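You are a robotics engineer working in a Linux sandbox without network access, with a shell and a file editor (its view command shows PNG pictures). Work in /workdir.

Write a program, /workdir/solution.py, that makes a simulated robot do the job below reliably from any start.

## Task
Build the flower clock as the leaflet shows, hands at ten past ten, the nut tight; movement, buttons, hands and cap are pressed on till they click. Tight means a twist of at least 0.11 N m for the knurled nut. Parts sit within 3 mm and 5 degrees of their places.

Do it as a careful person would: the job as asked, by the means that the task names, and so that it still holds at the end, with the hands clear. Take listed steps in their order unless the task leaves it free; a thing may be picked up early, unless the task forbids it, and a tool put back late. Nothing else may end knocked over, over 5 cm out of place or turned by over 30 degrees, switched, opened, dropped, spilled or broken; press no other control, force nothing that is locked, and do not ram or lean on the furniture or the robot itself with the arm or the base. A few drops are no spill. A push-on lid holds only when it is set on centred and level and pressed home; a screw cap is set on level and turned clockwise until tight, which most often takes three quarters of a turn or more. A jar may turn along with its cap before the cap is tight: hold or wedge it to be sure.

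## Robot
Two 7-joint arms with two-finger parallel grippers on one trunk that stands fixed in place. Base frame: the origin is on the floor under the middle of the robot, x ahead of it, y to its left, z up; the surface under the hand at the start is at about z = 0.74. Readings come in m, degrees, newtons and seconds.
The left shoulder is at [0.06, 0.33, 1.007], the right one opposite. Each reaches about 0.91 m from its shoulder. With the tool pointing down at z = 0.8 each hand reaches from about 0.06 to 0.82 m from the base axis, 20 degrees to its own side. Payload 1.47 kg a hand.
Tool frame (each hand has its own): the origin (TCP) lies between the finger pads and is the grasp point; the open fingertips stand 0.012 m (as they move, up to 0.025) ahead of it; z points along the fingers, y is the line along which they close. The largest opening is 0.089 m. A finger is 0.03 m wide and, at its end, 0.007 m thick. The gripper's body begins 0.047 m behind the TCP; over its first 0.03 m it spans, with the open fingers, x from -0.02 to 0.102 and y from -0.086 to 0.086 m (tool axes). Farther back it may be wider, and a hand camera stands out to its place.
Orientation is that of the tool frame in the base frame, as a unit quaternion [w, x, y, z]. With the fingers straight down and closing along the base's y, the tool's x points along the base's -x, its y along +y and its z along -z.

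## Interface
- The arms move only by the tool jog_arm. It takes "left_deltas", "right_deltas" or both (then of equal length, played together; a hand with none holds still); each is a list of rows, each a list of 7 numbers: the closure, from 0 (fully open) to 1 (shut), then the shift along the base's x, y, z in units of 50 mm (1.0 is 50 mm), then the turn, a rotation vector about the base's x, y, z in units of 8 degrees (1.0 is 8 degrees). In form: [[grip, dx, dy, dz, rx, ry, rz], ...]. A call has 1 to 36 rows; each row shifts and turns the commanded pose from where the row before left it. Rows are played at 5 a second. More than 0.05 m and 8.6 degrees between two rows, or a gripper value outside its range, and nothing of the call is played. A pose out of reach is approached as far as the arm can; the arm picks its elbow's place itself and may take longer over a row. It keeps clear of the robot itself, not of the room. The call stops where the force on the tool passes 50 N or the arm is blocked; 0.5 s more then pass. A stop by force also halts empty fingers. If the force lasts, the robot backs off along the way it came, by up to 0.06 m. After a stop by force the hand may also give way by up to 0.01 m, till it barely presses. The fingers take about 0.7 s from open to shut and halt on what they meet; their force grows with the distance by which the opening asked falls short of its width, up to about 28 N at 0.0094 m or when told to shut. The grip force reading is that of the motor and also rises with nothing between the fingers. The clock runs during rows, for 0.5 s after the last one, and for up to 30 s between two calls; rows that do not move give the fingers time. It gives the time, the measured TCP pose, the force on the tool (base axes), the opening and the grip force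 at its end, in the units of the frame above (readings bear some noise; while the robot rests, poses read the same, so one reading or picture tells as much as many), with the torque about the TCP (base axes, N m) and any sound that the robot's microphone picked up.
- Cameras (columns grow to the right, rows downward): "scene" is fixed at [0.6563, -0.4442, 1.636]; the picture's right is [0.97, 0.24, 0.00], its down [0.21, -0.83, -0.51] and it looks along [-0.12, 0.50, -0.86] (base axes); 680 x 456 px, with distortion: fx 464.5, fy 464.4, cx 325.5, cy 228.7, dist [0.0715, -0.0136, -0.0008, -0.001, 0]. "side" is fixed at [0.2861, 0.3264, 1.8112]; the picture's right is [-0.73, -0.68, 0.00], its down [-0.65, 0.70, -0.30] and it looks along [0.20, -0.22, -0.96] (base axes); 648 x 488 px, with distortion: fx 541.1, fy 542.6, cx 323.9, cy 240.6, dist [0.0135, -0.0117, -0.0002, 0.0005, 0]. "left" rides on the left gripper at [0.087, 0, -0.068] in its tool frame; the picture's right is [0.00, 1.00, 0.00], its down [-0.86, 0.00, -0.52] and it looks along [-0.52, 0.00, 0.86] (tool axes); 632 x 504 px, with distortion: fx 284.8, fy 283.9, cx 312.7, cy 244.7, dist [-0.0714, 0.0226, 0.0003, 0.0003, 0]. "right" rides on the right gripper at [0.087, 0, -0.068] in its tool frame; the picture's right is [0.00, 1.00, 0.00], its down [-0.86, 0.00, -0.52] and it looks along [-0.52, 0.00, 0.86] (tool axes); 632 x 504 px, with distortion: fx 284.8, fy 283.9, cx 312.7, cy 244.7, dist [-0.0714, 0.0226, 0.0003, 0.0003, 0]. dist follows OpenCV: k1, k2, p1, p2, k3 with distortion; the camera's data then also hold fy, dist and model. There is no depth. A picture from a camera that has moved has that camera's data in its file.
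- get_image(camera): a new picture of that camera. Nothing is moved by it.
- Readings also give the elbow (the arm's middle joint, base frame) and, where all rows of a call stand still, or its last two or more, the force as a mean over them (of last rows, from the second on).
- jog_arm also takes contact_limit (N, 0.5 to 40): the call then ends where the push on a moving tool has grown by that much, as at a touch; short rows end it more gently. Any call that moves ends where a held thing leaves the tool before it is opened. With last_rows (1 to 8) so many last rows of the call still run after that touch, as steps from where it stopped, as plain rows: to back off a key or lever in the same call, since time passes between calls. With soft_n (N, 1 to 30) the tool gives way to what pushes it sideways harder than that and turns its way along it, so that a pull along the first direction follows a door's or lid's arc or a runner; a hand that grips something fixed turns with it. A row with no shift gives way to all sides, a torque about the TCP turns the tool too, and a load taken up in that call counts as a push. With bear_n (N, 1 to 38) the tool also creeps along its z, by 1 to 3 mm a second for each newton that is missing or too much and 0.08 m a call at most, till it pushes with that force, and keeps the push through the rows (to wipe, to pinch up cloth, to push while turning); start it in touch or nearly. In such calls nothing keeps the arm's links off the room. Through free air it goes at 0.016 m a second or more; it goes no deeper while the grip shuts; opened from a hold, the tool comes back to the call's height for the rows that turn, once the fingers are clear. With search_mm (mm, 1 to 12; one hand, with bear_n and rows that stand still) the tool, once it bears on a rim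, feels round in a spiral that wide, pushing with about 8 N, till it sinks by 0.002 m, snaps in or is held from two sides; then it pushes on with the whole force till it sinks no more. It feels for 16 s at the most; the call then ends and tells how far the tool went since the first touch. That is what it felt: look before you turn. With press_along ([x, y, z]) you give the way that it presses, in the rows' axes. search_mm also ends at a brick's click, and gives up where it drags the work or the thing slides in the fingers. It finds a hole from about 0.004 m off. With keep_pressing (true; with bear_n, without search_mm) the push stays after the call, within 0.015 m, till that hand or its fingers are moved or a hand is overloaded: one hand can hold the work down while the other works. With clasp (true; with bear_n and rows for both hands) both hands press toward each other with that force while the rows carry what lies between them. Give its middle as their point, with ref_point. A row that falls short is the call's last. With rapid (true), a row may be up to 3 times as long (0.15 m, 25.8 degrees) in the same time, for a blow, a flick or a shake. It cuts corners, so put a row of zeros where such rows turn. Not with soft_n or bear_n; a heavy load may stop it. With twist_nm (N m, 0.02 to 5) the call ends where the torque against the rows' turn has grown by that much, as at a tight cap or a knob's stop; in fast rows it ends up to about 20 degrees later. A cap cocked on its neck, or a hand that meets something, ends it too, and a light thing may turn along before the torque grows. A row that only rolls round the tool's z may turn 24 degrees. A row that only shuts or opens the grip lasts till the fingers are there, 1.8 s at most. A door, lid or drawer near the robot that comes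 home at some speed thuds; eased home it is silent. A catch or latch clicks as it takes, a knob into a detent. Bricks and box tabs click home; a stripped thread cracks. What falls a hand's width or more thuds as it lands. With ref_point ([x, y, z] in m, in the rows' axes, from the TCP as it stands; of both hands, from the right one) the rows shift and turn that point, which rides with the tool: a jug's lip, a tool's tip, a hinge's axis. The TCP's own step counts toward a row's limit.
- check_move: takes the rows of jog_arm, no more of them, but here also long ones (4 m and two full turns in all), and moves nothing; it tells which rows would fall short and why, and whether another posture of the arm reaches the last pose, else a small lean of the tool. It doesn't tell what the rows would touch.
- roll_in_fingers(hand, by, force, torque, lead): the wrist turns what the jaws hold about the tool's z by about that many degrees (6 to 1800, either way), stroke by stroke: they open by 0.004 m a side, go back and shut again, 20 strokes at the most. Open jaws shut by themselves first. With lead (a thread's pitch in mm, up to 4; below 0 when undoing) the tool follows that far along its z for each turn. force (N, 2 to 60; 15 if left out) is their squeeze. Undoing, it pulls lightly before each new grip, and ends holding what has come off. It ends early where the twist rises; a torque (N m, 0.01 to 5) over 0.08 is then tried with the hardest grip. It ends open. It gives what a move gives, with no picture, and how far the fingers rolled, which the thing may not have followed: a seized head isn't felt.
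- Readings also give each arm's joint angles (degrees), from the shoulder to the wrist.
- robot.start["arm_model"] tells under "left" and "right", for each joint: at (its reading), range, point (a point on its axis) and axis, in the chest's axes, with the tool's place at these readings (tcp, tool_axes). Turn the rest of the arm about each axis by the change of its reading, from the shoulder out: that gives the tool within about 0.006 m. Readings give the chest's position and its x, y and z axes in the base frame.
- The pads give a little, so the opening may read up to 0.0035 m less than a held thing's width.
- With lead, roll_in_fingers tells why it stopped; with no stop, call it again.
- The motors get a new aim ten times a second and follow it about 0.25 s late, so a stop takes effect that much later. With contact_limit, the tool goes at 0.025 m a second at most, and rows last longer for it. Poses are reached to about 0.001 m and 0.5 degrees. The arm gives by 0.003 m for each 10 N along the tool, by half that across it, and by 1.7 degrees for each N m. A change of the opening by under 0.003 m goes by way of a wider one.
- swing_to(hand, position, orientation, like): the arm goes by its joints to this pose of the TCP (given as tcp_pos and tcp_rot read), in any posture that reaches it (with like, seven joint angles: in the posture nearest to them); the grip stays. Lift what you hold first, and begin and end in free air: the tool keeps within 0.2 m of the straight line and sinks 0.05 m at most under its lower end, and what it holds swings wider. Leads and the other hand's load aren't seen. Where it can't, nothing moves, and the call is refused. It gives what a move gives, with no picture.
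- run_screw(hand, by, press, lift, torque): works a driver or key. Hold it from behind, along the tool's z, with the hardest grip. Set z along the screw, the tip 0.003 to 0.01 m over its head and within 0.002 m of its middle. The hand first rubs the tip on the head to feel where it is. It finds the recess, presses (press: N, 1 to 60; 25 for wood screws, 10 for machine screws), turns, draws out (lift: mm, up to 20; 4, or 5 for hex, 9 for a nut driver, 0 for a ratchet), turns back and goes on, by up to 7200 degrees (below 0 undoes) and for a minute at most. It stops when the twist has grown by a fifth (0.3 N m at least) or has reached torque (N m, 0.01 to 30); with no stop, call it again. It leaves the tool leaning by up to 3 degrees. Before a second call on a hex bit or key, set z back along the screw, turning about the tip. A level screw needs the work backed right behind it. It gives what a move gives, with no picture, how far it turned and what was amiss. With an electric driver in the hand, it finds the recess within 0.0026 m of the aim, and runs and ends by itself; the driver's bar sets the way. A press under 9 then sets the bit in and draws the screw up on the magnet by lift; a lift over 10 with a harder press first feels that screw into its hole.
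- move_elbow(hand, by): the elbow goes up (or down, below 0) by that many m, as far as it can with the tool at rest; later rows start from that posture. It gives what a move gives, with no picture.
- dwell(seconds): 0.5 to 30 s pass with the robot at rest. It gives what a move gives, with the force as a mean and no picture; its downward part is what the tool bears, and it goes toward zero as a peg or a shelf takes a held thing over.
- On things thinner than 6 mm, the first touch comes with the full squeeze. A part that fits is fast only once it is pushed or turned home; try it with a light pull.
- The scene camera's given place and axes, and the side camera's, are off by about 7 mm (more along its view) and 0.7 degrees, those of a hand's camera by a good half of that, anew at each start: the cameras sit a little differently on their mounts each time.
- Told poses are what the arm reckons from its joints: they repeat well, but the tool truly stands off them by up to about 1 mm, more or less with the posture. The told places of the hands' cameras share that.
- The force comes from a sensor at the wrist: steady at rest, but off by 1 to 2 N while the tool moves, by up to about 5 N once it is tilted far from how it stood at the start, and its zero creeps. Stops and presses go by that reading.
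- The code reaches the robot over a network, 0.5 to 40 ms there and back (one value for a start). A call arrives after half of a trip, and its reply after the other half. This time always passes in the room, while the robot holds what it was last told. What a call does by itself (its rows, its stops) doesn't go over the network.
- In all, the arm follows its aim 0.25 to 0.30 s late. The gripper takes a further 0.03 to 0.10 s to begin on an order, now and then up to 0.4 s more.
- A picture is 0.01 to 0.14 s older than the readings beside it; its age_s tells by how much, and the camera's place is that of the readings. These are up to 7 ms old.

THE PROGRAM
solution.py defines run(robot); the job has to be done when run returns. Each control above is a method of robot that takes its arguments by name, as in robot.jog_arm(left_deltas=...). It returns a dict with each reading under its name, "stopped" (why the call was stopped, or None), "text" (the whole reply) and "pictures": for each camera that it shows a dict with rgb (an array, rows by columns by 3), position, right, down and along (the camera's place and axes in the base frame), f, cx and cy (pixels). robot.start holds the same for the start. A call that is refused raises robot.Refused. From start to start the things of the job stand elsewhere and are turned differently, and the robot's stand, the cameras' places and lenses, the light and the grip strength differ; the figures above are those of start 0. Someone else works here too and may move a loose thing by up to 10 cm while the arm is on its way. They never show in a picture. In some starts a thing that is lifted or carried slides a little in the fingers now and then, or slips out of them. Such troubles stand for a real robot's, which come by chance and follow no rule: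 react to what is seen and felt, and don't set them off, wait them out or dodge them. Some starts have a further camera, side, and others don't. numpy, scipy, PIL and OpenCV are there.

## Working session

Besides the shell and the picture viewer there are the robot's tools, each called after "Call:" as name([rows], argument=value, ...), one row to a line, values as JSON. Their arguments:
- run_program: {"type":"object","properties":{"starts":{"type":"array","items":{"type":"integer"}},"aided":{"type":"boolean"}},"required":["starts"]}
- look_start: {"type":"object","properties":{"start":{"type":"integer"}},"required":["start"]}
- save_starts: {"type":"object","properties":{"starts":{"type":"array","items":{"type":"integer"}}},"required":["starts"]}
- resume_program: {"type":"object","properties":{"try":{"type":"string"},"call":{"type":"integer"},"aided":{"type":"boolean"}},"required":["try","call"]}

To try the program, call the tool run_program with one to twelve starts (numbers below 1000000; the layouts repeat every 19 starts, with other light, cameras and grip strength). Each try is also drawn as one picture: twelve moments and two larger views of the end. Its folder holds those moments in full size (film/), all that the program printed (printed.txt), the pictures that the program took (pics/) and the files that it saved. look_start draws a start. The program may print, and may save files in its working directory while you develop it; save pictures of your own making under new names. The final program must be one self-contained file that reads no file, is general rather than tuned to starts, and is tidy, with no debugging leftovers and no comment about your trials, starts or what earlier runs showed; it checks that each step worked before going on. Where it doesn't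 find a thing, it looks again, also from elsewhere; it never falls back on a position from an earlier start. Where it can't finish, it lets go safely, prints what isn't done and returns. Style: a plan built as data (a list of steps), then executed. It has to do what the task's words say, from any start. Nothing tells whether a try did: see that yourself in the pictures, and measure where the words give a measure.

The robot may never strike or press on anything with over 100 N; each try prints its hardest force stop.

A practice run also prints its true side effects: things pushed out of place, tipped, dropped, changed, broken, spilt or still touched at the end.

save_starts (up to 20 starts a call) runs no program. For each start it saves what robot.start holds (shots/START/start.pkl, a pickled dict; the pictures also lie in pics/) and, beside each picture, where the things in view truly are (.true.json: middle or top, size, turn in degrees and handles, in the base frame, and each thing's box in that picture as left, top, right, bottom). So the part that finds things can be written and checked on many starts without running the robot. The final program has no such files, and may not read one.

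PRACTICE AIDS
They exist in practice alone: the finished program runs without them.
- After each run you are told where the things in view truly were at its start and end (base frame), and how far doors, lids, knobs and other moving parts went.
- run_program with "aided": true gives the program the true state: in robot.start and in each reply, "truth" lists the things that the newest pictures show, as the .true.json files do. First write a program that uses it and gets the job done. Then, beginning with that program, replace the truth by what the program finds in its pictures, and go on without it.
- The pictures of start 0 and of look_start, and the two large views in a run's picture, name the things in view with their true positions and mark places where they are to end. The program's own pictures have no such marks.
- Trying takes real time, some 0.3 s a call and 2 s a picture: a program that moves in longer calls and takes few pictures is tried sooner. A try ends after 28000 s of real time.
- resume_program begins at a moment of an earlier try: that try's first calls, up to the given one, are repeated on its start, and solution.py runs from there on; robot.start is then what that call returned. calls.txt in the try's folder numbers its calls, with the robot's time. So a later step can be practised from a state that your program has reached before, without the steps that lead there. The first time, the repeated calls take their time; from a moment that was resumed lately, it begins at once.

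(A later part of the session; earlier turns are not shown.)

```bash
cd /workdir; cat src/e_scene.py
```

```text
# ---------------------------------------------------------------- the table and what lies on it

CELL = 2 * MM
MAP_X, MAP_Y = np.arange(0.15, 1.2, CELL), np.arange(-0.75, 0.85, CELL)
GRID = np.dstack([*np.meshgrid(MAP_X, MAP_Y, indexing="ij"), np.zeros((len(MAP_X), len(MAP_Y)))])
NOMINAL_MAT_HEIGHT = 0.749
# Over the mat: the table, the mat, the blocks, the case's frame, the stand, the case's rim, the dial on either.
RESTING_LEVELS = np.array([-9, 0, 8, 13.4, 17, 24, 30.2, 33]) * MM
FOUND = 0.45                # the least score of a match
TURNED_OVER = turn((180, 0, 0))


def cells(points):
    """Rows and columns of the map's cells under points."""
    index = np.round((np.asarray(points)[..., :2] - (MAP_X[0], MAP_Y[0])) / CELL).astype(int)
    return np.clip(index[..., 0], 0, len(MAP_X) - 1), np.clip(index[..., 1], 0, len(MAP_Y) - 1)


def stamp(heights, solids):
    """The height map raised to the tops of the solids."""
    heights = heights.copy()
    for solid in solids:
        row, column = cells(solid)
        patch = heights[row.min():row.max() + 1, column.min():column.max() + 1]
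        corners = np.c_[column - column.min(), row - row.min()].astype(np.int32)
        np.maximum(patch, cv2.fillConvexPoly(np.zeros_like(patch), cv2.convexHull(corners), solid[:, 2].max()), patch)
    return heights


def from_above(view, image, z, hidden=None):
    """An image of the view laid onto the map at height z; NaN where the view shows nothing."""
    pixels = view.project(GRID + UP * z)
    return np.where(view.shows(pixels, hidden), sample(image.astype(np.float32), pixels), np.nan)


def disc(size):
    return cv2.getStructuringElement(cv2.MORPH_ELLIPSE, (size, size))


@dataclass(eq=False)
class Thing:
    """A part as it was last seen. score tells how well it matched, scale from how near it was seen."""
    kind: Kind
    pose: Pose
    score: float = 1.0
    scale: float = 0.0

    @property
    def middle(self):
        return self.pose(UP * self.kind.height / 2)

    @property
    def mark(self):
        return self.pose(self.kind.mark_at)

    @property
    def body(self):
        return [self.pose(solid) for solid in self.kind.body]

    @property
    def upright(self):
        return self.pose.tilt < 15

    @property
    def doubtful(self):
        """Shadows and wood can pass for a plain part, though not for a flowered button."""
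        return self.score < 0.7 and self.kind not in BUTTONS

    def turned_over(self):
        return replace(self, pose=self.pose * Pose(UP * self.kind.height, TURNED_OVER))

    def facing(self, view):
        return self if self.pose.R[:, 2] @ (view.camera.p - self.middle) > 0 else self.turned_over()

    def overlaps(self, other):
        reach = 0.8 * min(self.kind.radius + other.kind.radius, 25 * MM)
        same_mark = self.kind is other.kind and flat(self.mark - other.mark) < 15 * MM
        return same_mark or np.linalg.norm(self.middle - other.middle) < reach


def best_of(things):
    return max(things, key=lambda thing: thing.score)


def paint_share(view, paint, pose, hidden=None):
    """How much of its paint a part shows at a pose: the least share among its patches."""
    shares = []
    for points, colours in paint:
        pixels = view.project(pose(points))
        column, row = np.round(pixels[view.shows(pixels, hidden)]).astype(int).T
        shares.append(view.coloured(colours)[row, column].mean() if len(row) > 2 else 0.2)
    return min(shares)


def judge(view, kind, fit, behind=()):
    """The thing that a fit stands for, scored by its edges and its colours."""
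    thing = Thing(kind, fit.pose, scale=view.scale(fit.pose.p))
    hidden = view.hidden | view.mask(behind)
    share = paint_share(view, kind.paint, thing.pose, hidden)
    if kind in BUTTONS and share < 0.35:
        inside = (view.mask(thing.body) & ~hidden) > 0
        share = max(share, min(0.45, view.coloured(kind.mark)[inside].sum() / (inside.sum() + 1)))
        underside = [(ring(r, kind.height / MM), kind.mark + " glare") for r in (5.5, 10)]
        plain = paint_share(view, underside, fit.pose, hidden)
        facing = fit.pose.R[:, 2] @ unit(view.camera.p - thing.middle) > 0.4
        if facing and plain > 0.8 and paint_share(view, kind.paint[1:], fit.pose, hidden) < 0.1:
            thing, share = thing.turned_over(), 0.55
        elif thing.pose.tilt > 90:
            thing = thing.turned_over()
    if kind is NUT and thing.pose.tilt > 90:
        thing = thing.turned_over()
    in_view = min(1.0, fit.count / (0.45 * np.pi * kind.radius * thing.scale))
    misfit = max(abs(fit.bloom) - 0.4, 0) if kind.small else 0.0
    thing.score = fit.support * min(1.0, 0.25 + share) * np.sqrt(in_view) / (1 + misfit)
    return thing


def distinctness(view, thing, hidden):
    """How well a part stands out as a whole: inside the picture and, if it is of one colour,
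    filled with that colour and not surrounded by it."""
    kind, middle = thing.kind, Pose(thing.middle)
    if view.shows(view.project(np.vstack(thing.body)), np.zeros_like(hidden)).mean() < 0.8:
        return 0.0
    if kind in BUTTONS or not kind.round:
        return 1.0
    outline = view.outline(thing.body)[0] - middle.p
    filled = paint_share(view, [(np.vstack([0.55 * outline, 0.8 * outline]), kind.mark + " glare")], middle, hidden)
    spilt = paint_share(view, [(np.vstack([1.4 * outline, 1.6 * outline]), kind.mark)], middle, hidden)
    return min(1.0, filled / 0.75) * min(1.0, 1.08 - spilt)


def match_level(view, kind, pixel, level, behind):
    """The best match for a level part whose mark shows at a pixel."""
    mark = view.on_plane(pixel, UP * (level + kind.mark_at[2]))
    if kind is CASE:
        mark = roughly(view, CASE_RIM, [Pose(mark - kind.mark_at)], 24)[0](kind.mark_at)
    yaws = [0] if kind.round else range(0, 360, 4 if kind is CASE else 8)
    guesses = [Pose.level(mark, yaw) * Pose(-np.array(kind.mark_at)) for yaw in yaws]
    if not kind.round:
        shares = [paint_share(view, kind.paint, guess) + 0.2 * paint_share(view, kind.paint[:1], guess)
                  for guess in guesses]
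        if max(shares) < 0.3:
            return Thing(kind, guesses[0], 0.0)
        enough = min(sorted(shares)[-5], 0.85 * max(shares))
        guesses = [guess for guess, share in zip(guesses, shares) if share >= max(enough, 0.2)]
    guess = roughly(view, kind.shape, guesses, int(min(7 * MM * view.scale(mark), 24)) + 1, behind)[0]
    spread = [3 * MM, 3 * MM, 1 * MM if kind in (DIAL, CASE) else 0.2 * MM, 0.01, 0.01, 0.01 if kind.round else 5]
    reaches = (3, 2, 1.5) if kind.small else (8, 6, 4, 3, 2, 1.5)
    return judge(view, kind, Fit([view], kind.shape, guess, spread, behind=behind, reaches=reaches), behind)


def fit_freely(views, kind, pose, behind, reaches=(3, 2, 1.5)):
    """A part fitted in all its freedoms."""
    slack = 3 * MM if kind.small else 10 * MM
    spread = [slack] * 3 + [12, 12, 0.01 if kind.round else 8]
    fit = Fit(views, kind.shape_in(views, pose), pose, spread, pose.R, behind, reaches)
    return judge(views[-1], kind, fit, behind)


def match_fallen(view, kind, pixel, levels, behind):
    """The best match for a part that leans or lies on its side at one of the levels, with its mark at a pixel."""
    anchor = UP * kind.height / 2 if kind.round else np.array(kind.mark_at)
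    corners, guesses = np.vstack(kind.body) - anchor, []
    for level, R in itertools.product(levels, kind.attitudes):
        point = view.on_plane(pixel, UP * (level - (corners @ R[2]).min()))
        if not kind.round or R[:, 2] @ (view.camera.p - point) > 0:
            guesses.append(Pose(point - R @ anchor, R))
    if not kind.round:
        guesses = sorted(guesses, key=lambda guess: -filling(view, kind, guess))[:60]
    radius = int((4 if kind.small else 6) * MM * view.scale(guesses[0].p)) + 1
    shifted = [roughly(view, kind.shape_in([view], guess), [guess], radius, behind) for guess in guesses]
    shifted.sort(key=lambda match: -match[1])
    reaches = (3, 2, 1.5) if kind.small else (10, 7, 5, 4, 3, 2, 1.5)
    thing = best_of(fit_freely([view], kind, pose, behind, reaches) for pose, _ in shifted[:6])
    if kind.round and not 12 < thing.pose.tilt < 168:
        middle = view.on_plane(view.project(thing.middle), UP * (levels[0] + kind.height / 2))
        thing.pose = thing.pose.shifted(middle - thing.middle)
    thing.score *= 0.9 if kind.round or kind is DIAL or thing.pose.tilt > 6 else 0.0
    return thing


def filling(view, kind, pose):
    """How well a part's main colour fills its outline at a pose, and no more than that."""
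    main = pose(kind.main)
    hull = main[cv2.convexHull(view.project(main).astype(np.float32), returnPoints=False).ravel()] - main.mean(0)
    rim = np.vstack([hull, (hull + np.roll(hull, 1, 0)) / 2])
    inside, outside = (paint_share(view, [(rim * share, kind.paint[0][1])], Pose(main.mean(0)))
                       for share in (0.85, 1.15))
    return inside - 0.5 * outside


def match_edges(view, thing):
    """A large thing as its edges alone show it about where it was; its mark may be out of the picture."""
    shape = thing.kind.shape_in([view], thing.pose)
    spread = [3 * MM, 3 * MM] + ([1 * MM, 3, 3, 3] if thing.pose.tilt > 2 else [0.2 * MM, 0.01, 0.01, 3])
    fit = Fit([view], shape, roughly(view, shape, [thing.pose], 12)[0], spread, reaches=(8, 6, 4, 3, 2, 1.5))
    return Thing(thing.kind, fit.pose, fit.support * (fit.count > 100), view.scale(fit.pose.p))


class Scene:
    """The board, the leaflet, the clock as far as it is built, and the loose parts as they were last seen."""

    def __init__(self):
        self.things = []
        self.board = self.leaflet = self.fixed = self.clock = None

    @property
    def mat_height(self):
        return self.board.p[2]

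    def locate_board(self, views, height=NOMINAL_MAT_HEIGHT, height_doubt=5 * MM):
        """Finds the board by its green mat, and the leaflet behind it; tells whether the whole mat was seen."""
        green = np.any([from_above(view, view.coloured("mat"), height) > 0.5 for view in views], 0).astype(np.uint8)
        _, labels, stats, _ = cv2.connectedComponentsWithStats(cv2.morphologyEx(green, cv2.MORPH_OPEN, disc(5)))
        if len(stats) < 2:
            return False
        mat = np.argwhere(labels == 1 + stats[1:, cv2.CC_STAT_AREA].argmax()).astype(np.float32)
        middle, size, angle = cv2.minAreaRect(mat)
        if not np.allclose(sorted(size), np.ptp(MAT, axis=0)[:2] / CELL, rtol=0.15):
            return False
        guess = Pose.level((*(np.array(middle) * CELL + (MAP_X[0], MAP_Y[0])), height),
                           (angle + (90 if size[0] > size[1] else 0) + 90) % 180 - 90)
        self.board = Fit(views, [RAIL[1::2], MAT], guess, [10 * MM, 10 * MM, height_doubt, 0.01, 0.01, 2],
                         reaches=(12, 8, 6, 4, 3, 2)).pose
        self.leaflet = self.locate_leaflet(views)
        x, y, _ = np.moveaxis(self.leaflet.inverse()(GRID), -1, 0)
        depth, half_width, top = LEAFLET[3]
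        tent = np.maximum(1 - abs(x / depth - 1), 0) * top * (abs(y) < half_width)
        self.fixed = stamp((self.leaflet.p[2] + tent).astype(np.float32), map(self.board, [MAT] + FIXTURES))
        return True

    def locate_leaflet(self, views):
        """Its front edge is the line behind the rail where the table gives way to something paler."""
        evidence = []
        for view in views:
            hidden = view.hidden | view.mask([self.board(RAIL), self.board(MAT)], 2)
            shade = from_above(view, np.log(view.smooth.mean(2) + 25), self.mat_height - BOARD_THICKNESS, hidden)
            rise = np.roll(shade, -2, 0) + np.roll(shade, -3, 0) - 2 * np.roll(shade, 2, 0)
            evidence.append(np.clip([rise, 2 * (np.roll(shade, -4, 0) - np.nanmedian(shade))], -0.5, 0.5))
        merit = (np.nansum(evidence, 0) / (np.isfinite(evidence).sum(0) + 0.5)).sum(0)
        middles = self.board(box(np.arange(165, 300, 2), np.arange(-260, 260, 4), (-BOARD_THICKNESS / MM,)))
        poses = [Pose.level((0, 0, 0), self.board.yaw + yaw) for yaw in range(-15, 16)]
        edges = [np.linspace(*pose(LEAFLET[:2]), 108) for pose in poses]
        scores = np.array([merit[cells(middles[:, None] + edge)].sum(1) for edge in edges])
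        best_pose, best_middle = np.unravel_index(scores.argmax(), scores.shape)
        return poses[best_pose].shifted(middles[best_middle])

    def solids(self, chosen):
        """The solids of the clock and of those loose things for which chosen holds."""
        things = [thing for thing in self.things if chosen(thing)] + ([self.clock] if self.clock else [])
        return [solid for thing in things for solid in thing.body]

    def large_solids(self):
        return self.solids(lambda thing: not thing.kind.small)

    def forget(self, thing):
        self.things = [other for other in self.things if other is not thing]

    def known(self, kind):
        return sorted((thing for thing in self.things if thing.kind is kind), key=lambda thing: -thing.score)

    def on_stand(self, thing):
        slack = max(thing.kind.radius / 2, 15 * MM)
        return any(flat(self.board(stand.p) - thing.pose.p) < slack for stand in thing.kind.stands)

    def in_the_way(self, point, level):
        """The solids near a point that stand higher than a level and may hide what lies there."""
        return [solid for solid in self.large_solids() + [self.board(RAIL)]
                if solid[:, 2].max() > level + 5 * MM
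                and np.all(abs(point - solid.mean(0))[:2] < np.ptp(solid, axis=0)[:2] / 2 + 50 * MM)]

    def rail_mask(self, view):
        return view.mask([self.board(box((151, 159), (y, y + 70), (0, 22))) for y in range(-420, 420, 70)], 1)

    def spots(self, view, kind, hidden):
        """Of the patches of a part's mark colour that have about the right size: the middle and how full they are."""
        mask = cv2.morphologyEx(view.coloured(kind.mark) & ~hidden, cv2.MORPH_CLOSE, disc(3))
        if kind in (RUBBER_WASHER, HOUR_HAND, MINUTE_HAND, CASE):
            mask = cv2.morphologyEx(mask, cv2.MORPH_OPEN, disc(3))
        patches = [cv2.connectedComponentsWithStats(mask & ~rail)[2][1:] for rail in (hidden, self.rail_mask(view))]
        for x, y, w, h, area in np.unique(np.vstack(patches), axis=0):
            if area < 14:
                continue
            pixel = (x + (w - 1) / 2, y + (h - 1) / 2)
            point = view.on_plane(pixel, self.board.p + UP * kind.mark_at[2])
            size, on_board = kind.mark_size * view.scale(point), self.board.inverse()(point)[:2]
            if 0.45 < max(w, h) / size < 2.2 and np.all((on_board > WORK_AREA[0]) & (on_board < WORK_AREA[1])):
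                yield pixel, point, area / size ** 2

    def levels(self, view, kind, pixel, ground):
        """The heights at which a part whose mark shows at a pixel could rest."""
        if kind in (DIAL, CASE):
            return [self.mat_height + (DIAL_STAND.p[2] if kind is DIAL else 0)]
        reach = max(kind.mark_size / 2, kind.radius) / MM
        footprint = np.vstack([ring(share * reach, 0) for share in (0, 0.5, 1)])
        levels = []
        for level in self.mat_height + RESTING_LEVELS:
            under = ground[cells(view.on_plane(pixel, UP * (level + kind.mark_at[2])) + footprint)]
            under = under[abs(under - level) < 1.4 * MM]
            if len(under) > 0.1 * len(footprint):
                levels.append(float(under.max()))
        return levels

    def detect(self, view, kinds, near=None, radius=0.0, fallen=BUTTONS):
        """The parts of these kinds that a picture shows, near a point or anywhere."""
        large = self.large_solids() if all(kind.small for kind in kinds) else []
        ground = stamp(self.fixed, large or (self.clock.body if self.clock else []))
        small = [solid for solid in large if 7 * MM < np.ptp(solid, axis=0).max() < 60 * MM]
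        hidden = view.hidden | view.mask(small + [self.leaflet(LEAFLET)], 2)
        found, unclear = [], []
        for kind in kinds:
            marks = [thing.mark for thing in self.known(kind) if near is not None and thing.upright]
            expected = [(view.project(mark), mark, 0.0) for mark in marks if view.shows(view.project(mark[None]))[0]]
            for pixel, point, fill in [*self.spots(view, kind, hidden), *expected]:
                if near is not None and flat(point - near) > radius + kind.radius:
                    continue
                levels = self.levels(view, kind, pixel, ground)
                matches = [match_level(view, kind, pixel, level, self.in_the_way(point, level) if large else [])
                           for level in levels]
                for thing, level in zip(matches, levels):
                    bearing = ground[cells(thing.pose(ring(0.4 * kind.radius / MM, 0)))].max()
                    thing.score *= 1.0 if kind is DIAL or abs(bearing - level) < 0.2 * MM else 0.8
                    thing.score *= 0.85 if kind.stands and not self.on_stand(thing) else 1.0
                found += sorted(matches, key=lambda thing: thing.score)[-1:]
                if kind in fallen and levels and fill > (0.2 if kind.round else 0.05):
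                    levels = self.mat_height + np.array([0, 12, 24]) * MM if kind is DIAL else levels
                    unclear.append((kind, pixel, point, levels))
        for kind, pixel, point, levels in unclear:
            spot = view.on_plane(pixel, UP * (levels[0] + kind.height))
            clear = [thing for thing in found if thing.score > 0.75]
            if all(flat(thing.mark - spot) >= max(12 * MM, kind.radius / 2) for thing in clear):
                behind = self.in_the_way(point, levels[0] + 10 * MM) if large else []
                found.append(match_fallen(view, kind, pixel, levels[:1] if kind.round else levels, behind))
        for thing in found:
            if thing.kind not in (DIAL, CASE) and thing.score > FOUND:
                thing.score *= distinctness(view, thing, view.hidden | self.rail_mask(view))
        best = []
        for thing in sorted(found, key=lambda thing: -thing.score):
            if thing.score > FOUND and not any(thing.overlaps(other) for other in best):
                best.append(thing)
        return best

    def review(self, view, kinds, thing):
        """Renews, from a close picture, a thing and what lies around it of these small kinds;
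        returns the thing as it lies now, if it is still there."""
        def still_there():
            here = [other for other in self.known(thing.kind) if flat(other.middle - thing.middle) < 25 * MM]
            return here[0] if here else None

        if not thing.kind.small:
            self.forget(thing)
            self.note(self.detect(view, [thing.kind], thing.pose.p, 0.14, [thing.kind]))
            if not still_there():
                self.note(match for match in [match_edges(view, thing)] if match.score > 0.75)
        seen = self.detect(view, kinds, thing.pose.p, 0.14, BUTTONS + [thing.kind])
        self.things = [other for other in self.things if other is not thing and (
            other.kind not in kinds or flat(other.middle - thing.middle) > 50 * MM
            or not view.shows(view.project(other.middle[None]))[0])]
        self.note(seen)
        return still_there()

    def note(self, things):
        """Enters what was seen; of two things in one place, the one that was seen better stays."""
        for thing in things:
            rivals = [other for other in self.things if thing.overlaps(other)]
            if all(thing.score ** 3 * thing.scale > other.score ** 3 * other.scale for other in rivals):
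                self.things = [other for other in self.things if other not in rivals] + [thing]


def assembly(base, parts):
    """The clock as one kind of thing: its base with the parts, given as (kind, pose on the base), fitted to it."""
    shape = [pose(solid) for kind, pose in parts for solid in kind.shape]
    shape = sorted((solid for solid in shape if solid[:, 2].max() > 0), key=lambda solid: -solid[:, 2].max())
    body = [pose(solid) for kind, pose in parts for solid in kind.body]
    body = [solid for solid in body if solid[:, 2].max() > 0 or max(map(flat, solid)) > base.radius]
    return replace(base, shape=shape + base.shape, body=base.body + body)
```

```bash
cd /workdir; cat src/f_arm.py src/g_planner.py
```

```text
# ---------------------------------------------------------------- the arms

ROW_SHIFT, ROW_TURN = 50 * MM, 8.0
WRIST_BEHIND_TCP, WRIST_OFFSET = 0.247, 0.076
GIVE = 0.55 * MM            # how far the tool yields upward for each newton
OUTWARD_DRIFT = 0.22        # pressed down, it would slide away from the shoulder by this share of the way
LONGEST_REACH = 0.642       # of the upper arm and the forearm together
SWINGING_HEIGHT = 0.91      # of the TCP


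class Trouble(Exception):
    """Something went wrong that another attempt may mend."""


@dataclass
class Load:
    """A part in the fingers; its pose is in the tool's frame."""
    kind: Kind
    grip: Grip
    pose: Pose

    def __post_init__(self):
        self.as_taken = self.pose


def tool_yaw(tool):
    return azimuth(tool.R[:, 1]) - 90


class Arm:
    """One arm with its gripper and camera. Its pose is kept in the frame in which its camera is told."""

    def __init__(self, robot, hand):
        self.robot, self.hand = robot, hand
        self.side = 1 if hand == "left" else -1
        self.shoulder = np.array([0.06, 0.33 * self.side, 1.007])
        self.home = np.array([0.34, 0.47 * self.side, 1.0])
        self.bias, self.correction = np.zeros(3), None
        self.opening, self.load, self.sounds = OPEN, None, []
        self.free_push = self.free_twist = 0.0
        self.read(robot.start)

    def read(self, reply):
        w, x, y, z = reply[self.hand + "_tcp_rot"]
        self.pose = Pose(self.bias + reply[self.hand + "_tcp_pos"], Rotation.from_quat([x, y, z, w]).as_matrix())
        self.width = max(reply[self.hand + "_gripper_width"], 0.0)
        self.squeeze = reply[self.hand + "_grasp_force"]
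        self.push = reply[self.hand + "_wrist_force"][2]
        self.twist = reply[self.hand + "_ft_torque"][2]
        self.roll = reply[self.hand + "_joint angles"][6]
        self.elbow = reply[self.hand + "_elbow"] - self.shoulder
        self.stopped = reply.get("stopped")
        self.sounds += re.findall("snap|pop", str(reply.get("heard")))

    def look(self):
        view = HandView(self.robot.get_image(camera=self.hand)["pictures"][self.hand], self.width, self.correction)
        self.bias += 0.4 * (view.tool.p - self.pose.p)
        self.pose = view.tool
        return view

    def holds(self):
        lost = "left the tool" in str(self.stopped)
        return abs(self.width - self.load.grip.width) < 3 * MM and self.squeeze > 0.8 and not lost

    @property
    def clicked(self):
        return self.sounds[-1:] == ["snap"]

    def rows(self, shift=(0, 0, 0), rotation=(0, 0, 0), step=40 * MM, turn_step=8.4):
        count = int(np.ceil(max(np.linalg.norm(shift) / step, np.linalg.norm(rotation) / turn_step, 1)))
        row = np.r_[1 - self.opening / OPEN, np.array(shift) / ROW_SHIFT / count, np.array(rotation) / ROW_TURN / count]
        return [row.tolist()] * count

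    def rows_between(self, start, goal, step=40 * MM):
        return self.rows(goal.p - start.p, turn_of(goal.R @ start.R.T), step)

    def play(self, rows, **limits):
        """Plays rows; tells whether one of the limits ended them."""
        for first in range(0, len(rows), 36):
            self.read(self.robot.jog_arm(**{self.hand + "_deltas": rows[first:first + 36]}, **limits))
            if self.load and not self.holds():
                self.load = None
                raise Trouble("the part slipped out of the fingers")
            if self.stopped and not limits:
                raise Trouble(self.stopped)
            if self.stopped:
                return True
        return False

    def rest(self, count=3):
        self.play(self.rows() * count)

    def move(self, goal, step=20 * MM):
        self.play(self.rows_between(self.pose, goal, step) + self.rows())

    def shift(self, by, step=20 * MM):
        self.play(self.rows(by, step=step) + self.rows())

    def feel(self, by, limit=2.0, step=2 * MM, aside=None):
        """Moves, after a small step aside, till the tool meets something; tells whether it did."""
        rows = [] if aside is None else self.rows(aside, step=step)
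        return self.play(rows + self.rows(by, step=step) + self.rows(), contact_limit=limit)

    def weave(self, radius, limit, petals=4, sink=0.0):
        """Goes to and fro in a rosette, sinking at each petal; ends where the tool is held back."""
        rosette = [heading(90 * k) * radius * np.sin(np.pi * k) - UP * sink * np.ceil(k)
                   for k in np.arange(8 * petals + 1) / 8]
        self.play([self.rows(step)[0] for step in np.diff(rosette, axis=0)], contact_limit=limit)

    def wiggle(self, radius, force):
        """Rubs across what is below, so that the load finds its hole."""
        self.shift(self.downward * GIVE * force)
        self.weave(radius, force + 2)

    def caught(self):
        """Tells by a light pull whether the load is fast to something."""
        self.ease()
        self.play(self.rows(UP * 3 * MM) + self.rows() * 3)
        caught = self.push < self.free_push - 1.3
        self.shift(-UP * 3 * MM)
        return caught

    def open_to(self, opening):
        self.opening, self.load = min(opening, OPEN), None
        self.play(self.rows())

    def close_on(self, load):
        self.opening = load.grip.width - 4.5 * MM if load.grip.gentle else 0.0
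        self.free_twist = self.twist
        self.play(self.rows())
        self.load = load
        if not self.holds():
            self.load = None
            raise Trouble("the fingers did not close on the part")

    def grip_higher(self, by):
        """Takes a new grip on a load that stands on something."""
        load = self.load
        self.open_to(load.grip.width + 6 * MM)
        self.shift(UP * by)
        self.close_on(replace(load, pose=load.pose.shifted(UP * by)))

    @property
    def downward(self):
        """The way to move for a push straight down."""
        return -UP - OUTWARD_DRIFT * heading(azimuth(self.pose.p - self.shoulder))

    def ease(self):
        """Backs off till the tool hardly presses."""
        for _ in range(3):
            if self.push - self.free_push < 1.2:
                break
            self.shift(-self.downward * 0.9 * GIVE * (self.push - self.free_push))

    def wrist(self, tool):
        return tool.p - WRIST_BEHIND_TCP * tool.R[:, 2] - self.shoulder

    def stretch(self, tool):
        """The distance from the shoulder to the end of the forearm, which lies beside the tool's axis."""
        x, y, z = self.wrist(tool) @ tool.R
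        return np.hypot(np.hypot(x, y) - WRIST_OFFSET, z)

    def roll_at(self, tool):
        """The last joint's angle at a pose, with the elbow straight up."""
        return wrap(180 + self.side * (tool_yaw(tool) - azimuth(self.wrist(tool))))

    def upright_at(self, point, roll):
        """The tool pointing straight down at a point, with the last joint at roll."""
        return Pose(point, pointing_down(azimuth(point - self.shoulder) + self.side * (roll - 180)))

    def spin_to(self, goal):
        """The turn about the vertical that leads to a goal within the last joint's range."""
        roll = self.roll + wrap(self.roll_at(self.pose) - self.roll)
        sweep = wrap(azimuth(self.wrist(goal)) - azimuth(self.wrist(self.pose)))
        return self.side * (self.roll_at(goal) - roll) + sweep

    def strain(self, tool):
        """A cost for being near either end of the arm's reach or of the last joint's range, or across the body."""
        reach, radius = self.stretch(tool), flat(self.wrist(tool))
        roll, across = abs(self.roll_at(tool)), -self.side * tool.p[1]
        if reach > LONGEST_REACH or radius < 0.2 or roll > 152 or across > 0.27:
            return np.inf
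        return (max(reach - 0.6, 0) / 0.008 + max(0.25 - radius, 0) / 0.008 + max(roll - 115, 0) / 5
                + max(across - 0.12, 0) / 0.02)

    @property
    def askew(self):
        """Whether the elbow has drifted far to one side."""
        return abs(self.elbow @ heading(azimuth(self.wrist(self.pose)) + 90)) > 0.06

    def within_reach(self, tool):
        """A pose, drawn toward the shoulder if it is too far from it."""
        excess = self.stretch(tool) - LONGEST_REACH - 3 * MM
        return tool.shifted(-heading(azimuth(self.wrist(tool))) * 1.05 * max(excess, 0))

    def travel(self, way_out, way_in):
        """Goes through two lists of poses, between which the tool turns; tells whether it arrived."""
        spin = self.spin_to(way_in[-1])
        start, end = way_out[-1], way_in[0]
        rest = turn_of(turn(-UP * spin) @ end.R @ start.R.T)
        between = [Pose(start.p + share * (end.p - start.p), turn(UP * spin * share) @ turn(rest * share) @ start.R)
                   for share in np.linspace(0, 1, int(abs(spin) / 100) + 2)[1:-1]]
        path, rows = [self.pose, *way_out, *between, *way_in], []
        for a, b in zip(path, path[1:]):
            if np.linalg.norm(b.p - a.p) > 0.1 * MM or not np.allclose(a.R, b.R):
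                lifting = b is way_out[0]
                rows += self.rows_between(a, b, 20 * MM if lifting else 40 * MM) + self.rows() * lifting
        self.play(rows + self.rows())
        self.free_push, miss = self.push, way_in[-1].inverse() * self.pose
        return np.linalg.norm(miss.p) < 6 * MM and np.linalg.norm(turn_of(miss.R)) < 4

    def swing(self, goal):
        """Goes by its joints to a pose, arriving with the elbow straight up; tells whether there was a way."""
        x, y, z, w = Rotation.from_matrix(goal.R).as_quat().tolist()
        like = [-self.side * azimuth(self.wrist(goal)), 10, 0, 100, 0, 70, float(self.roll_at(goal))]
        try:
            reply = self.robot.swing_to(hand=self.hand, position=goal.p.tolist(), orientation=[w, x, y, z], like=like)
        except self.robot.Refused:
            return False
        self.read(reply)
        return True


# ---------------------------------------------------------------- choosing grasps and placings

TRAVEL_HEIGHT = 68 * MM     # of the fingertips and their load over the mat
GRIPPER_BODY = np.vstack([box((-22, 22), (-86, -60, -30, 0, 30, 60, 86), (-47,)), box((60, 102), (-24, 0, 24), (-47,)),
                          box((-38, 38, 80, 117), (-40, 0, 40), (-77,))]
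                         + [circle(55 * MM, -z * MM, count=12) for z in (110, 170, 250)])


def finger_points(width, play):
    """Points on the fingers while they open and close on a width: first the tips, then higher up."""
    inner, outer = width / 2 / MM, (width / 2 + play) / MM
    spans = (inner + 1, inner + 6, outer + 6)
    points = np.vstack([box((-12, -6, 0, 6, 12), spans, (0,)), box((-17, 17), spans, (-4, -13, -22, -31, -41)),
                        box((-9, 0, 9), (outer + 12.8,), (-13,)), box((-17, 0, 17), (outer + 19,), (-38,))])
    return np.vstack([points, points * (1, -1, 1)]) + (0, 0, tip_reach(width))


@dataclass
class Grasp:
    arm: Arm
    load: Load
    tool: Pose
    play: float
    on_ground: bool             # its height is set by what lies under the fingertips


class Planner:
    """Weighs poses of the tool against the scene, in which one thing may be left out.
    A tight planner keeps narrower margins, tries finer steps and disregards doubtful things."""

    def __init__(self, scene, without=None, tight=False):
        self.scene, self.tight = scene, tight
        solids = scene.solids(lambda thing: thing is not without and not (tight and thing.doubtful))
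        self.heights = stamp(scene.fixed, solids)
        self.near, self.wide, self.far = (cv2.dilate(self.heights, disc(size)) for size in (1 if tight else 3, 7, 9))

    def sinking(self, tool, fingers, clearance=0.0):
        """How far the tool must rise to be clear, and a cost for how narrowly it is clear then."""
        fingers, body = tool(fingers), tool(GRIPPER_BODY)
        under = cells(fingers)
        rise = max((self.near[under] - fingers[:, 2]).max() + clearance,
                   (self.far[cells(body)] - body[:, 2]).max() + 3 * MM, 0)
        return rise, np.clip((self.wide[under] - fingers[:, 2] - rise) / MM, 0, 6).max()

    def grasps(self, arm, thing, grip):
        """The ways in which an arm can take a grip on a thing, with their costs."""
        play = min(grip.play, 3 * MM) if self.tight else grip.play
        fingers, pose, sites = finger_points(grip.width, play), thing.pose, grip.sites
        axes, floor = pose.R, grip.floor
        if thing.kind.round and not thing.upright or grip in thing.kind.edgewise:
            axes, floor = np.eye(3), None
            if pose.tilt < 165:
                sites = [(sites[0][0], azimuth(pose.R[:, 2]) + flip + 90 * grip.by_faces) for flip in (0, 180)]
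        leans, offsets = (np.linspace(min(values), max(values), 3 * len(values) - 2) if self.tight else values
                          for values in (grip.leans, grip.offsets))
        for (site, yaw), lean, offset in itertools.product(sites, leans, offsets):
            R = axes @ pointing_down(yaw, lean)
            tool = Pose(pose(site) - R @ (offset * MM, 0, tip_reach(grip.width) - grip.bite), R)
            strain = arm.strain(tool)
            if strain == np.inf:
                continue
            rise, narrow = self.sinking(tool, fingers, grip.clearance)
            if floor is not None:
                rise = max(rise, floor + grip.clearance - (pose.inverse() * tool)(fingers)[:, 2].min())
            bite = grip.bite - rise * np.cos(np.radians(lean))
            along = offset * MM - rise * np.sin(np.radians(lean))
            if bite >= grip.least_bite and (abs(along) < 11 * MM or grip.by_corners):
                tool = tool.shifted(UP * rise)
                askew_on_stand = grip.gentle and not grip.by_corners and yaw % 90 != 0
                cost = (strain + narrow + 6 * (grip.bite - bite) / (grip.bite - grip.least_bite) + abs(along) / (3 * MM)
                        + max(lean / 6, -lean / 4) + abs(arm.spin_to(tool)) / 50 + 12 * askew_on_stand)
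                load = Load(thing.kind, grip, tool.inverse() * pose)
                yield cost, Grasp(arm, load, tool, play, rise > 0 or grip.by_corners)

    @cached_property
    def bare(self):
        """The planner for the same scene without its loose things."""
        scene = copy.copy(self.scene)
        scene.things = []
        return Planner(scene, tight=self.tight)

    def fittings(self, arm, load, seat):
        """The poses on the clock that the arm can give its load at a seat, with their costs. A loose thing
        in the way only adds to the cost: it may have been misread, and the tool is lowered by feel."""
        fingers = finger_points(load.grip.width, 3.5 * MM)
        short_of_seat = 3 * MM if load.kind.tumbles else 1 * MM + max(-load.pose.inverse()(fingers)[:, 2].min(), 2 * MM)
        for yaw in range(0, 360 if load.kind.round else 1, 15):
            target = seat * Pose.level((0, 0, 0), yaw)
            tool = self.scene.clock.pose * target * load.pose.inverse()
            for planner, surcharge in ((self, 0), (self.bare, 15)):
                rise, narrow = planner.sinking(tool.shifted(UP * short_of_seat), fingers)
                if rise < 0.5 * MM:
                    yield arm.strain(tool) + narrow + surcharge, tool, target
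                    break

    @cached_property
    def free_spot(self):
        """A bare place on the mat that both arms reach."""
        bare = (abs(self.heights - self.scene.mat_height) < 0.5 * MM).astype(np.uint8)
        room = cv2.distanceTransform(bare, cv2.DIST_L2, 5) * CELL
        reach = np.hypot(GRID[..., 0] - 0.06, abs(GRID[..., 1]) + 0.33)
        merit = np.minimum(room, 65 * MM) - 0.3 * np.maximum(reach - 0.65, 0) - 0.01 * reach
        return GRID[np.unravel_index(merit.argmax(), merit.shape)] + UP * self.scene.mat_height

    def set_downs(self, arm, load):
        """Poses of the tool that leave its load on a stand of its own or else at the free spot, upright
        or on its side, with their costs."""
        kind, fingers = load.kind, finger_points(load.grip.width, 4 * MM)
        for stand, yaw in itertools.product(kind.stands, range(0, 360, 15)):
            place = self.scene.board * stand * Pose.level((0, 0, 0), yaw)
            tool = place * Pose(load.pose.p, load.as_taken.R).inverse()
            drop, narrow = self.sinking(tool, fingers)
            if self.heights[cells(place.p)] < place.p[2] + 0.5 * MM:
                yield arm.strain(tool) + 3 * drop / MM + narrow, tool.shifted(UP * drop)
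        for lean, yaw in itertools.product(() if kind.stands else LEANS + (60,), range(0, 360, 20)):
            R = pointing_down(yaw, lean)
            part = Thing(kind, Pose((0, 0, 0), R) * load.pose)
            if part.pose.tilt > (108 if kind.tumbles else 20):
                continue
            tipping = part.pose.tilt / 5 if part.pose.tilt < 42 else 20 + abs(part.pose.tilt - 85) / 3
            lowest = min(solid[:, 2].min() for solid in part.body)
            tool = Pose(self.free_spot - (*part.middle[:2], lowest), R)
            drop, narrow = self.sinking(tool, fingers)
            if drop < 8 * MM:
                yield arm.strain(tool) + tipping + drop / MM + narrow + abs(lean) / 15, tool.shifted(UP * drop)

    def best_grasp(self, arms, thing, seat, surcharge):
        """The cheapest grasp that lets an arm fit the thing at a seat or, failing that, bring it to the free spot."""
        kind = thing.kind
        ready = thing.upright and (not kind.stands or self.scene.on_stand(thing))
        grips = [kind.grip] * ready + [kind.carry, *kind.flatwise]
        if thing.pose.tilt > 45 and not kind.round:
            grips = [grip for grip in kind.edgewise if abs(thing.pose.R[2] @ heading(grip.sites[0][1] + 90)) < 0.35]
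        elif abs(thing.pose.tilt - 90) < 20:
            grips += kind.edgewise
        options = [(cost + surcharge(grasp) + 18 * (grip is not kind.grip) + 30 * (grip.by_faces or grip.by_corners),
                    grasp) for grip in grips for arm in arms for cost, grasp in self.grasps(arm, thing, grip)]
        best, best_cost, endings = None, np.inf, {}
        for cost, grasp in sorted(options, key=lambda option: option[0]):
            if cost >= best_cost:
                break
            arm, load = grasp.arm, grasp.load
            key = (arm, load.grip, *np.round(load.pose.p / MM), *np.round(load.pose.R[:, 2 if kind.round else 0], 1))
            if key not in endings:
                ways = self.fittings(arm, load, seat) if load.grip is kind.grip else self.set_downs(arm, load)
                endings[key] = min((way[0] for way in ways), default=np.inf)
            if cost + endings[key] < best_cost:
                best, best_cost = grasp, cost + endings[key]
        return best

    def viewpoints(self, arm, thing, grasp):
        """Poses of the open tool from which the camera has a clear sight of a thing, with their costs."""
        fingers, top = finger_points(OPEN, 0), thing.middle + UP * thing.kind.height / 2
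        others = [Pose(grasp.tool.p, pointing_down(yaw, lean)) for yaw in range(0, 360, 30) for lean in (0, 24, 48)]
        for option, extra in itertools.product([grasp.tool] + others, (0, 50 * MM, 110 * MM)):
            tool = Pose((*option.p[:2], self.scene.mat_height + TRAVEL_HEIGHT + 26 * MM + extra), option.R)
            sight = top + np.linspace(0, 0.5, 40)[:, None] * (tool(CAMERA_MOUNT.p) - top)
            blocked = np.clip((self.near[cells(sight)] - sight[:, 2]).max() / MM, 0, 10)
            if self.sinking(tool, fingers)[0] == 0:
                turned = np.linalg.norm(turn_of(option.R @ grasp.tool.R.T))
                yield 0.3 * arm.strain(tool) + 2 * blocked + turned / 25 + extra / (25 * MM), tool
```

```bash
cd /workdir; sed -n 1,330p src/h_builder.py
```

```text
# ---------------------------------------------------------------- doing the steps

SURVEY = [(0.42, 0.38), (0.68, 0.36), (0.40, -0.30), (0.66, -0.28), (0.64, 0.0), (0.40, 0.05)]
SEARCH_ROLLS = (-120, 60, -30)  # each search for a missing part looks from another side
WIGGLES = np.array([1.2, 1.6, 2.2, 3.0]) * MM
TIGHT, WRIST_RANGE = 0.17, 150


def cheapest(options, trouble):
    """The option whose cost, its first entry, is least."""
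    best = min(options, key=lambda option: option[0], default=[np.inf])
    if best[0] == np.inf:
        raise Trouble(trouble)
    return best


class Builder:
    """Carries out steps, one arm at a time, while the other waits at the side."""

    def __init__(self, robot, plan):
        self.left, self.right = Arm(robot, "left"), Arm(robot, "right")
        self.arm = self.left
        self.scene = Scene()
        self.loose = [step.kind for step in plan]
        self.base, self.fitted, self.clock_home = CASE, [], None
        self.bad_grasps = []
        self.mishaps = (Trouble, robot.Refused, ValueError, cv2.error)     # the last two: a picture that fits nothing
        self.searches = 0       # that have failed in the present step
        self.set_downs = 0      # in the present step
        self.offered = False    # whether the present step's part may have been left on its seat

    # ------------------------------------------------------------ getting about

    def use(self, arm):
        if arm is not self.arm:
            self.park()
            self.arm = arm

    def park(self, roll=0.0):
        """Takes the arm to its waiting place at the side."""
        arm = self.arm
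        home = arm.upright_at(arm.home, roll)
        if not self.swing(home):
            arm.travel([arm.pose], [home])
            arm.swing(home)

    def swing(self, goal):
        """Rises, and swings to high over a goal; tells whether there was a way."""
        arm = self.arm
        start, end = (self.drawn_back(tool.shifted(UP * max(SWINGING_HEIGHT - tool.p[2], 0)))
                      for tool in (arm.pose, goal))
        if arm.pose.p[2] < SWINGING_HEIGHT - 5 * MM or flat(start.p - arm.pose.p) > 5 * MM:
            arm.travel([self.lifted(arm.pose)], [arm.within_reach(start)])
        return arm.swing(arm.within_reach(end))

    def lifted(self, tool):
        """A pose, raised if need be till the fingers and their load clear all that stands on the board."""
        points = np.vstack([tool(finger_points(30 * MM, 0)), *self.load_solids(tool)])
        mat = self.scene.mat_height if self.scene.board else NOMINAL_MAT_HEIGHT
        return self.arm.within_reach(tool.shifted(UP * max(mat + TRAVEL_HEIGHT - points[:, 2].min(), 0)))

    def drawn_back(self, tool):
        """A pose, drawn back if need be to where the tool can turn without brushing the leaflet."""
        board = self.scene.board
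        return tool.shifted(-board.R[:, 0] * max(board.inverse()(tool.p)[0] - 0.08, 0)) if board else tool

    def go(self, goal):
        """Brings the tool over a goal, at the travelling height or above; a posture gone askew is set right first."""
        arm, end = self.arm, self.lifted(goal)
        for again in (False, True):
            start = self.lifted(arm.pose)
            near = flat(end.p - start.p) < 60 * MM and np.linalg.norm(turn_of(end.R @ start.R.T)) < 20
            if again or arm.askew and not (near or arm.load):
                self.swing(end)
                start, near = arm.pose, False
            way_out, way_in = ([], []) if near else ([self.drawn_back(start)], [self.drawn_back(end)])
            if arm.travel([start, *way_out], [*way_in, end]):
                return
        raise Trouble("the arm fell short")

    def look_from(self, arm, tool):
        self.use(arm)
        arm.opening = arm.opening if arm.load else OPEN
        self.go(tool)
        return arm.look()

    # ------------------------------------------------------------ finding things

    def survey(self):
        """Looks over the table, finds where the cameras truly sit, and enters all that is seen."""
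        scene, seen = self.scene, []
        for self.arm in (self.right, self.left):
            self.park(-145)
        for roll in (-145, -60, 60):
            for x, y in SURVEY:
                arm = self.left if y > 0.2 else self.right
                seen.append((arm, self.look_from(arm, arm.upright_at((x, y, 1.0), roll))))
            if scene.locate_board([view for _, view in seen]):
                break
        else:
            raise Trouble("the work board was not found")
        for _, view in seen:
            scene.note(scene.detect(view, [DIAL, CASE]))
        mat_height = np.mean([self.calibrate(self.right, self.find(CASE)),
                              self.calibrate(self.left, self.find(DIAL)) - DIAL_STAND.p[2]])
        views = [HandView(view.picture, view.width, arm.correction) for arm, view in seen]
        scene.locate_board(views, mat_height, 0.1 * MM)
        scene.clock = self.find(CASE)
        scene.forget(scene.clock)
        self.clock_home = scene.clock.pose.p
        for view in views:
            scene.note(scene.detect(view, [MOVEMENT]))
        for view in views:
            scene.note(scene.detect(view, self.small_kinds()))

    def calibrate(self, arm, thing):
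        """Finds a camera's correction from a close picture of a large level thing; returns the thing's height."""
        kind = thing.kind
        for roll in (-135, -90, -45):
            view = self.look_from(arm, arm.upright_at(thing.pose.p + UP * (kind.height + 95 * MM), roll))
            pose = roughly(view, kind.shape, [thing.pose.shifted(UP * dz * MM) for dz in (-6, -2, 2, 6)], 25)[0]
            fit = Fit([view], kind.shape, pose, [5 * MM] * 3 + [1, 1, 2], reaches=(8, 6, 4, 3, 2, 1.5))
            if fit.support > 0.7:
                in_camera = view.camera.inverse() * fit.pose
                arm.correction = camera_correction(view, fit.pose)
                if arm.correction:
                    thing.pose, thing.scale = (view.told * arm.correction * in_camera).levelled(), np.inf
                    return thing.pose.p[2]
            else:
                self.scene.forget(thing)
                thing = self.find(kind, self.lookouts(thing.pose.p))
        raise Trouble(f"the {arm.hand} camera could not be calibrated")

    def small_kinds(self):
        return [kind for kind in dict.fromkeys(self.loose) if kind.small]

    def lookouts(self, near):
        """Arms and poses that between them show the whole work area, those nearest to a point first."""
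        board = self.scene.board
        places = [board((x, y, 0.2)) for y in (-0.45, -0.3, -0.15, 0, 0.15, 0.3, 0.42) for x in (-0.16, 0.03, 0.15)]
        for place in sorted(places, key=lambda place: flat(place - near)):
            arm = self.arm if self.arm.load else self.left if place[1] > 0.08 else self.right
            tool = arm.upright_at(place, SEARCH_ROLLS[self.searches % len(SEARCH_ROLLS)])
            if board.inverse()(place)[0] > 0.1:
                tool = Pose(place - 20 * MM * board.R[:, 0], pointing_down(180, 25))
            if arm.strain(tool) < np.inf:
                yield arm, tool

    def failures(self, thing):
        return sum(flat(bad.tool(bad.load.pose.p) - thing.pose.p) < 20 * MM for bad in self.bad_grasps
                   if bad.load.kind is thing.kind)

    def find(self, kind, lookouts=None):
        """The likeliest loose thing of a kind. The lookouts are gone through till a likely one is known;
        if none are given, it is searched for only when none at all is known."""
        scene = self.scene
        if lookouts is None:
            lookouts = iter(()) if scene.known(kind) else self.lookouts(self.arm.pose.p)
        while all(thing.doubtful or self.failures(thing) > 2 for thing in scene.known(kind)):
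            lookout = next(lookouts, None)
            if lookout is None:
                break
            view = self.look_from(*lookout)
            kinds = self.small_kinds() if kind.small else [kind]
            scene.note(scene.detect(view, kinds, fallen=BUTTONS + [kind]))
        if not scene.known(kind):
            self.searches += 1
            raise Trouble(f"no {kind.name} was found")
        return max(scene.known(kind), key=lambda thing: thing.score - 0.15 * self.failures(thing))

    def inspect(self, thing, viewpoints):
        """A thing as it lies now, seen from close by, or None; one that is tipped is seen from two places."""
        view = self.look_from(self.arm, cheapest(viewpoints, f"the {thing.kind.name} cannot be seen")[1])
        thing = self.scene.review(view, self.small_kinds(), thing)
        others = [(cost, tool) for cost, tool in viewpoints
                  if cost < np.inf and flat(tool(CAMERA_MOUNT.p) - view.camera.p) > 40 * MM]
        if thing and 15 < thing.pose.tilt < 165 and others:
            kind, second = thing.kind, self.look_from(self.arm, cheapest(others, "")[1])
            guesses = [thing] + self.scene.detect(second, [kind], thing.middle, 0.0, [kind])
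            guesses = [guess.facing(view) if kind.round else guess for guess in guesses]
            fits = [fit_freely([second, view], kind, guess.pose, [], (6, 4, 3, 2, 1.5)) for guess in guesses]
            thing.pose = best_of(fits).pose
        if thing and thing.kind.round and thing.upright:
            thing.pose = thing.pose.levelled()
        return thing

    def load_solids(self, tool):
        load = self.arm.load
        return [tool(load.pose(solid)) for solid in load.kind.body] if load else []

    def note_small_things(self, view):
        view.hidden |= view.mask(self.load_solids(view.tool), 25)
        kinds = self.small_kinds()
        self.scene.note(self.scene.detect(view, kinds, fallen=kinds) if kinds else [])

    def see_clock(self, view, behind=()):
        """Renews the clock's pose from a picture; tells whether it is about where it was."""
        clock, behind = self.scene.clock, [*behind, *self.load_solids(view.tool)]
        guess = roughly(view, clock.kind.shape, [clock.pose.levelled()], 14, behind)[0]
        fit = Fit([view], clock.kind.shape, guess, [3 * MM, 3 * MM, 1.5 * MM, 0.15, 0.15, 4], behind=behind,
                  reaches=(8, 5, 3, 2, 1.5))
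        if fit.support > 0.55 and fit.count > 60:
            clock.pose = fit.pose
        return clock.pose is fit.pose

    def find_clock(self):
        """Looks for the clock from above, unless the loose dial covers it; returns the last picture."""
        scene, clock = self.scene, self.scene.clock
        for arm, tool in self.lookouts(clock.pose.p):
            view = self.look_from(arm, tool)
            view.hidden |= view.mask(self.load_solids(view.tool), 3)
            for thing in scene.detect(view, [self.base]):
                before, clock.pose = clock.pose, thing.pose
                if self.see_clock(view):
                    return view
                clock.pose = before
            dials = scene.detect(view, [DIAL], fallen=[DIAL]) if DIAL in self.loose else []
            if any(flat(dial.pose.p - clock.pose.p) < DIAL.radius + CASE.radius for dial in dials):
                return view
        raise Trouble("the clock was not found")

    def see_load(self, view):
        """Renews the held part's pose; tells whether it sits as it was taken or has slid down between the fingers."""
        load, bare, axes = self.arm.load, view.unmasked(), view.tool.R
        kind, taken = load.kind, view.tool * load.as_taken
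        tilt_doubt, yaw_doubt = (0.3, 0.01) if kind.round else (1.5, 1.5)
        guess = roughly(bare, kind.shape, kind.swivelled(taken), 3)[0]
        fit = Fit([bare], kind.shape, guess, [2 * MM, 1 * MM, 0.4 * MM, 0.3, tilt_doubt, yaw_doubt], axes)
        guesses = [pose.nudged(np.r_[0, 0, 0, axes[:, 1] * tilt])
                   for tilt in (0, -8, 8, -16, 16) for pose in kind.swivelled(taken)]
        guess = roughly(bare, kind.shape, guesses, 24, normal=np.cross(axes[:, 1], UP))[0]
        slid = Fit([bare], kind.shape, guess, [0.6 * MM, 1 * MM, 2 * MM, 0.3, 4, yaw_doubt], axes)
        points = np.vstack(kind.body)
        moved = np.linalg.norm(view.project(slid.pose(points)) - view.project(taken(points)), axis=1).mean()
        if moved > 4 and slid.support > max(fit.support + 0.05, 0.5):
            fit = slid
        if fit.support > 0.4:
            load.pose = view.tool.inverse() * fit.pose
        change = load.as_taken.inverse() * load.pose
        return change.tilt < 12 if load.grip.gentle else np.linalg.norm(change.p) < 3 * MM and change.tilt < 6

    # ------------------------------------------------------------ taking and leaving things

    def plan_grasp(self, thing, seat):
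        def surcharge(grasp):
            like = [bad for bad in self.bad_grasps if bad.arm is grasp.arm and flat(bad.tool.p - grasp.tool.p) < 25 * MM
                    and np.linalg.norm(turn_of(bad.tool.R @ grasp.tool.R.T)) < 25]
            detours = self.set_downs * (grasp.load.grip is not thing.kind.grip)
            return 3 * (grasp.arm is not self.arm) + 6 * len(like) + 25 * detours
        for tight in (False, True):
            planner = Planner(self.scene, thing, tight)
            grasp = planner.best_grasp((self.left, self.right), thing, seat, surcharge)
            if grasp:
                break
        return planner, grasp

    def take(self, step):
        """Ends with the step's part in a hand that can fit it; an awkward one is first brought to a free spot."""
        lookouts = None
        for _ in range(12):
            thing = self.find(step.kind, lookouts)
            lookouts = lookouts or self.lookouts(thing.pose.p)
            planner, grasp = self.plan_grasp(thing, step.seat)
            if grasp is None:
                self.free(thing)
                continue
            self.use(grasp.arm)
            if grasp.load.grip is DIAL.grip:
                self.look_ahead(step, grasp)
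            self.bad_grasps.append(grasp)
            thing = self.inspect(thing, list(planner.viewpoints(self.arm, thing, grasp)))
            if thing is None:
                continue
            self.bad_grasps.pop()
            grasp = self.plan_grasp(thing, step.seat)[1]
            if grasp and grasp.arm is self.arm:
                self.grasp(thing, grasp)
                if grasp.load.grip is step.kind.grip:
                    return
                self.set_down()
        self.searches += 1
        raise Trouble(f"the {step.kind.name} could not be taken")

    def free(self, thing):
        """Deals with a thing that cannot be gripped: if it lies under the dial's rim, the clock is pushed
        a little away from it; otherwise it is left out of account till it is seen again."""
        scene, clock = self.scene, self.scene.clock
        away = unit((clock.pose.p - thing.pose.p) * (1, 1, 0))
        need = DIAL.radius + 24 * MM - flat(clock.pose.p - thing.pose.p)
        under_rim = self.base is DIAL and need > 5 * MM and thing.pose.p[2] < clock.pose.p[2] - 10 * MM
        if under_rim and not thing.doubtful and flat(clock.pose.p + away * need - self.clock_home) < 42 * MM:
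            self.push((clock.pose.p - away * DIAL.radius) - UP * 12 * MM, away * need)
            self.find_clock()
        else:
            scene.forget(thing)

    def push(self, point, by):
        """Pushes with the back of a finger, whose tip is at a point."""
        start, yaw = point - unit(by) * 12 * MM + UP * tip_reach(0), azimuth(by)
        tools = [Pose(start, pointing_down(yaw + side)) for side in (90, -90)]
        options = [(arm.strain(tool) + arm.strain(tool.shifted(by)) + 3 * (arm is not self.arm), arm, tool)
                   for arm in (self.left, self.right) for tool in tools]
        _, arm, tool = cheapest(options, "the place to push from cannot be reached")
        self.use(arm)
        arm.opening = 0.0
        self.go(tool)
        if arm.feel(tool.p - arm.pose.p, step=4 * MM):
            raise Trouble("the fingers met something")
        arm.feel(by + unit(by) * 5 * MM, 8, step=3 * MM)
        arm.shift(-unit(by) * 4 * MM)

    def look_ahead(self, step, grasp):
        """Renews the clock's pose for a part so large that it will hide the clock."""
        if not self.see_clock(self.look_from(grasp.arm, self.fitting(step, grasp.arm, grasp.load)[0])):
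            raise Trouble("the clock is not where it was")

    def grasp(self, thing, grasp):
        arm, load, grip = self.arm, grasp.load, grasp.load.grip
        self.bad_grasps.append(grasp)
        arm.opening = min(grip.width + 2 * grasp.play, OPEN)
        self.go(grasp.tool)
        arm.move(grasp.tool.shifted(UP * 14 * MM))
        lift = min(grip.clearance, 0.8 * MM) + tip_reach(grip.width) - tip_reach(arm.opening)
        by_touch = grasp.on_ground and grip.clearance < 1.5 * MM
        if arm.feel(grasp.tool.p - arm.pose.p - UP * (lift + 2.5 * MM) * by_touch):
            if arm.pose.p[2] + lift - grasp.tool.p[2] > (5 if thing.kind.height > 5 * MM else 3) * MM:
                raise Trouble(f"the fingers met something over the {thing.kind.name}")
            arm.shift(UP * lift)
```

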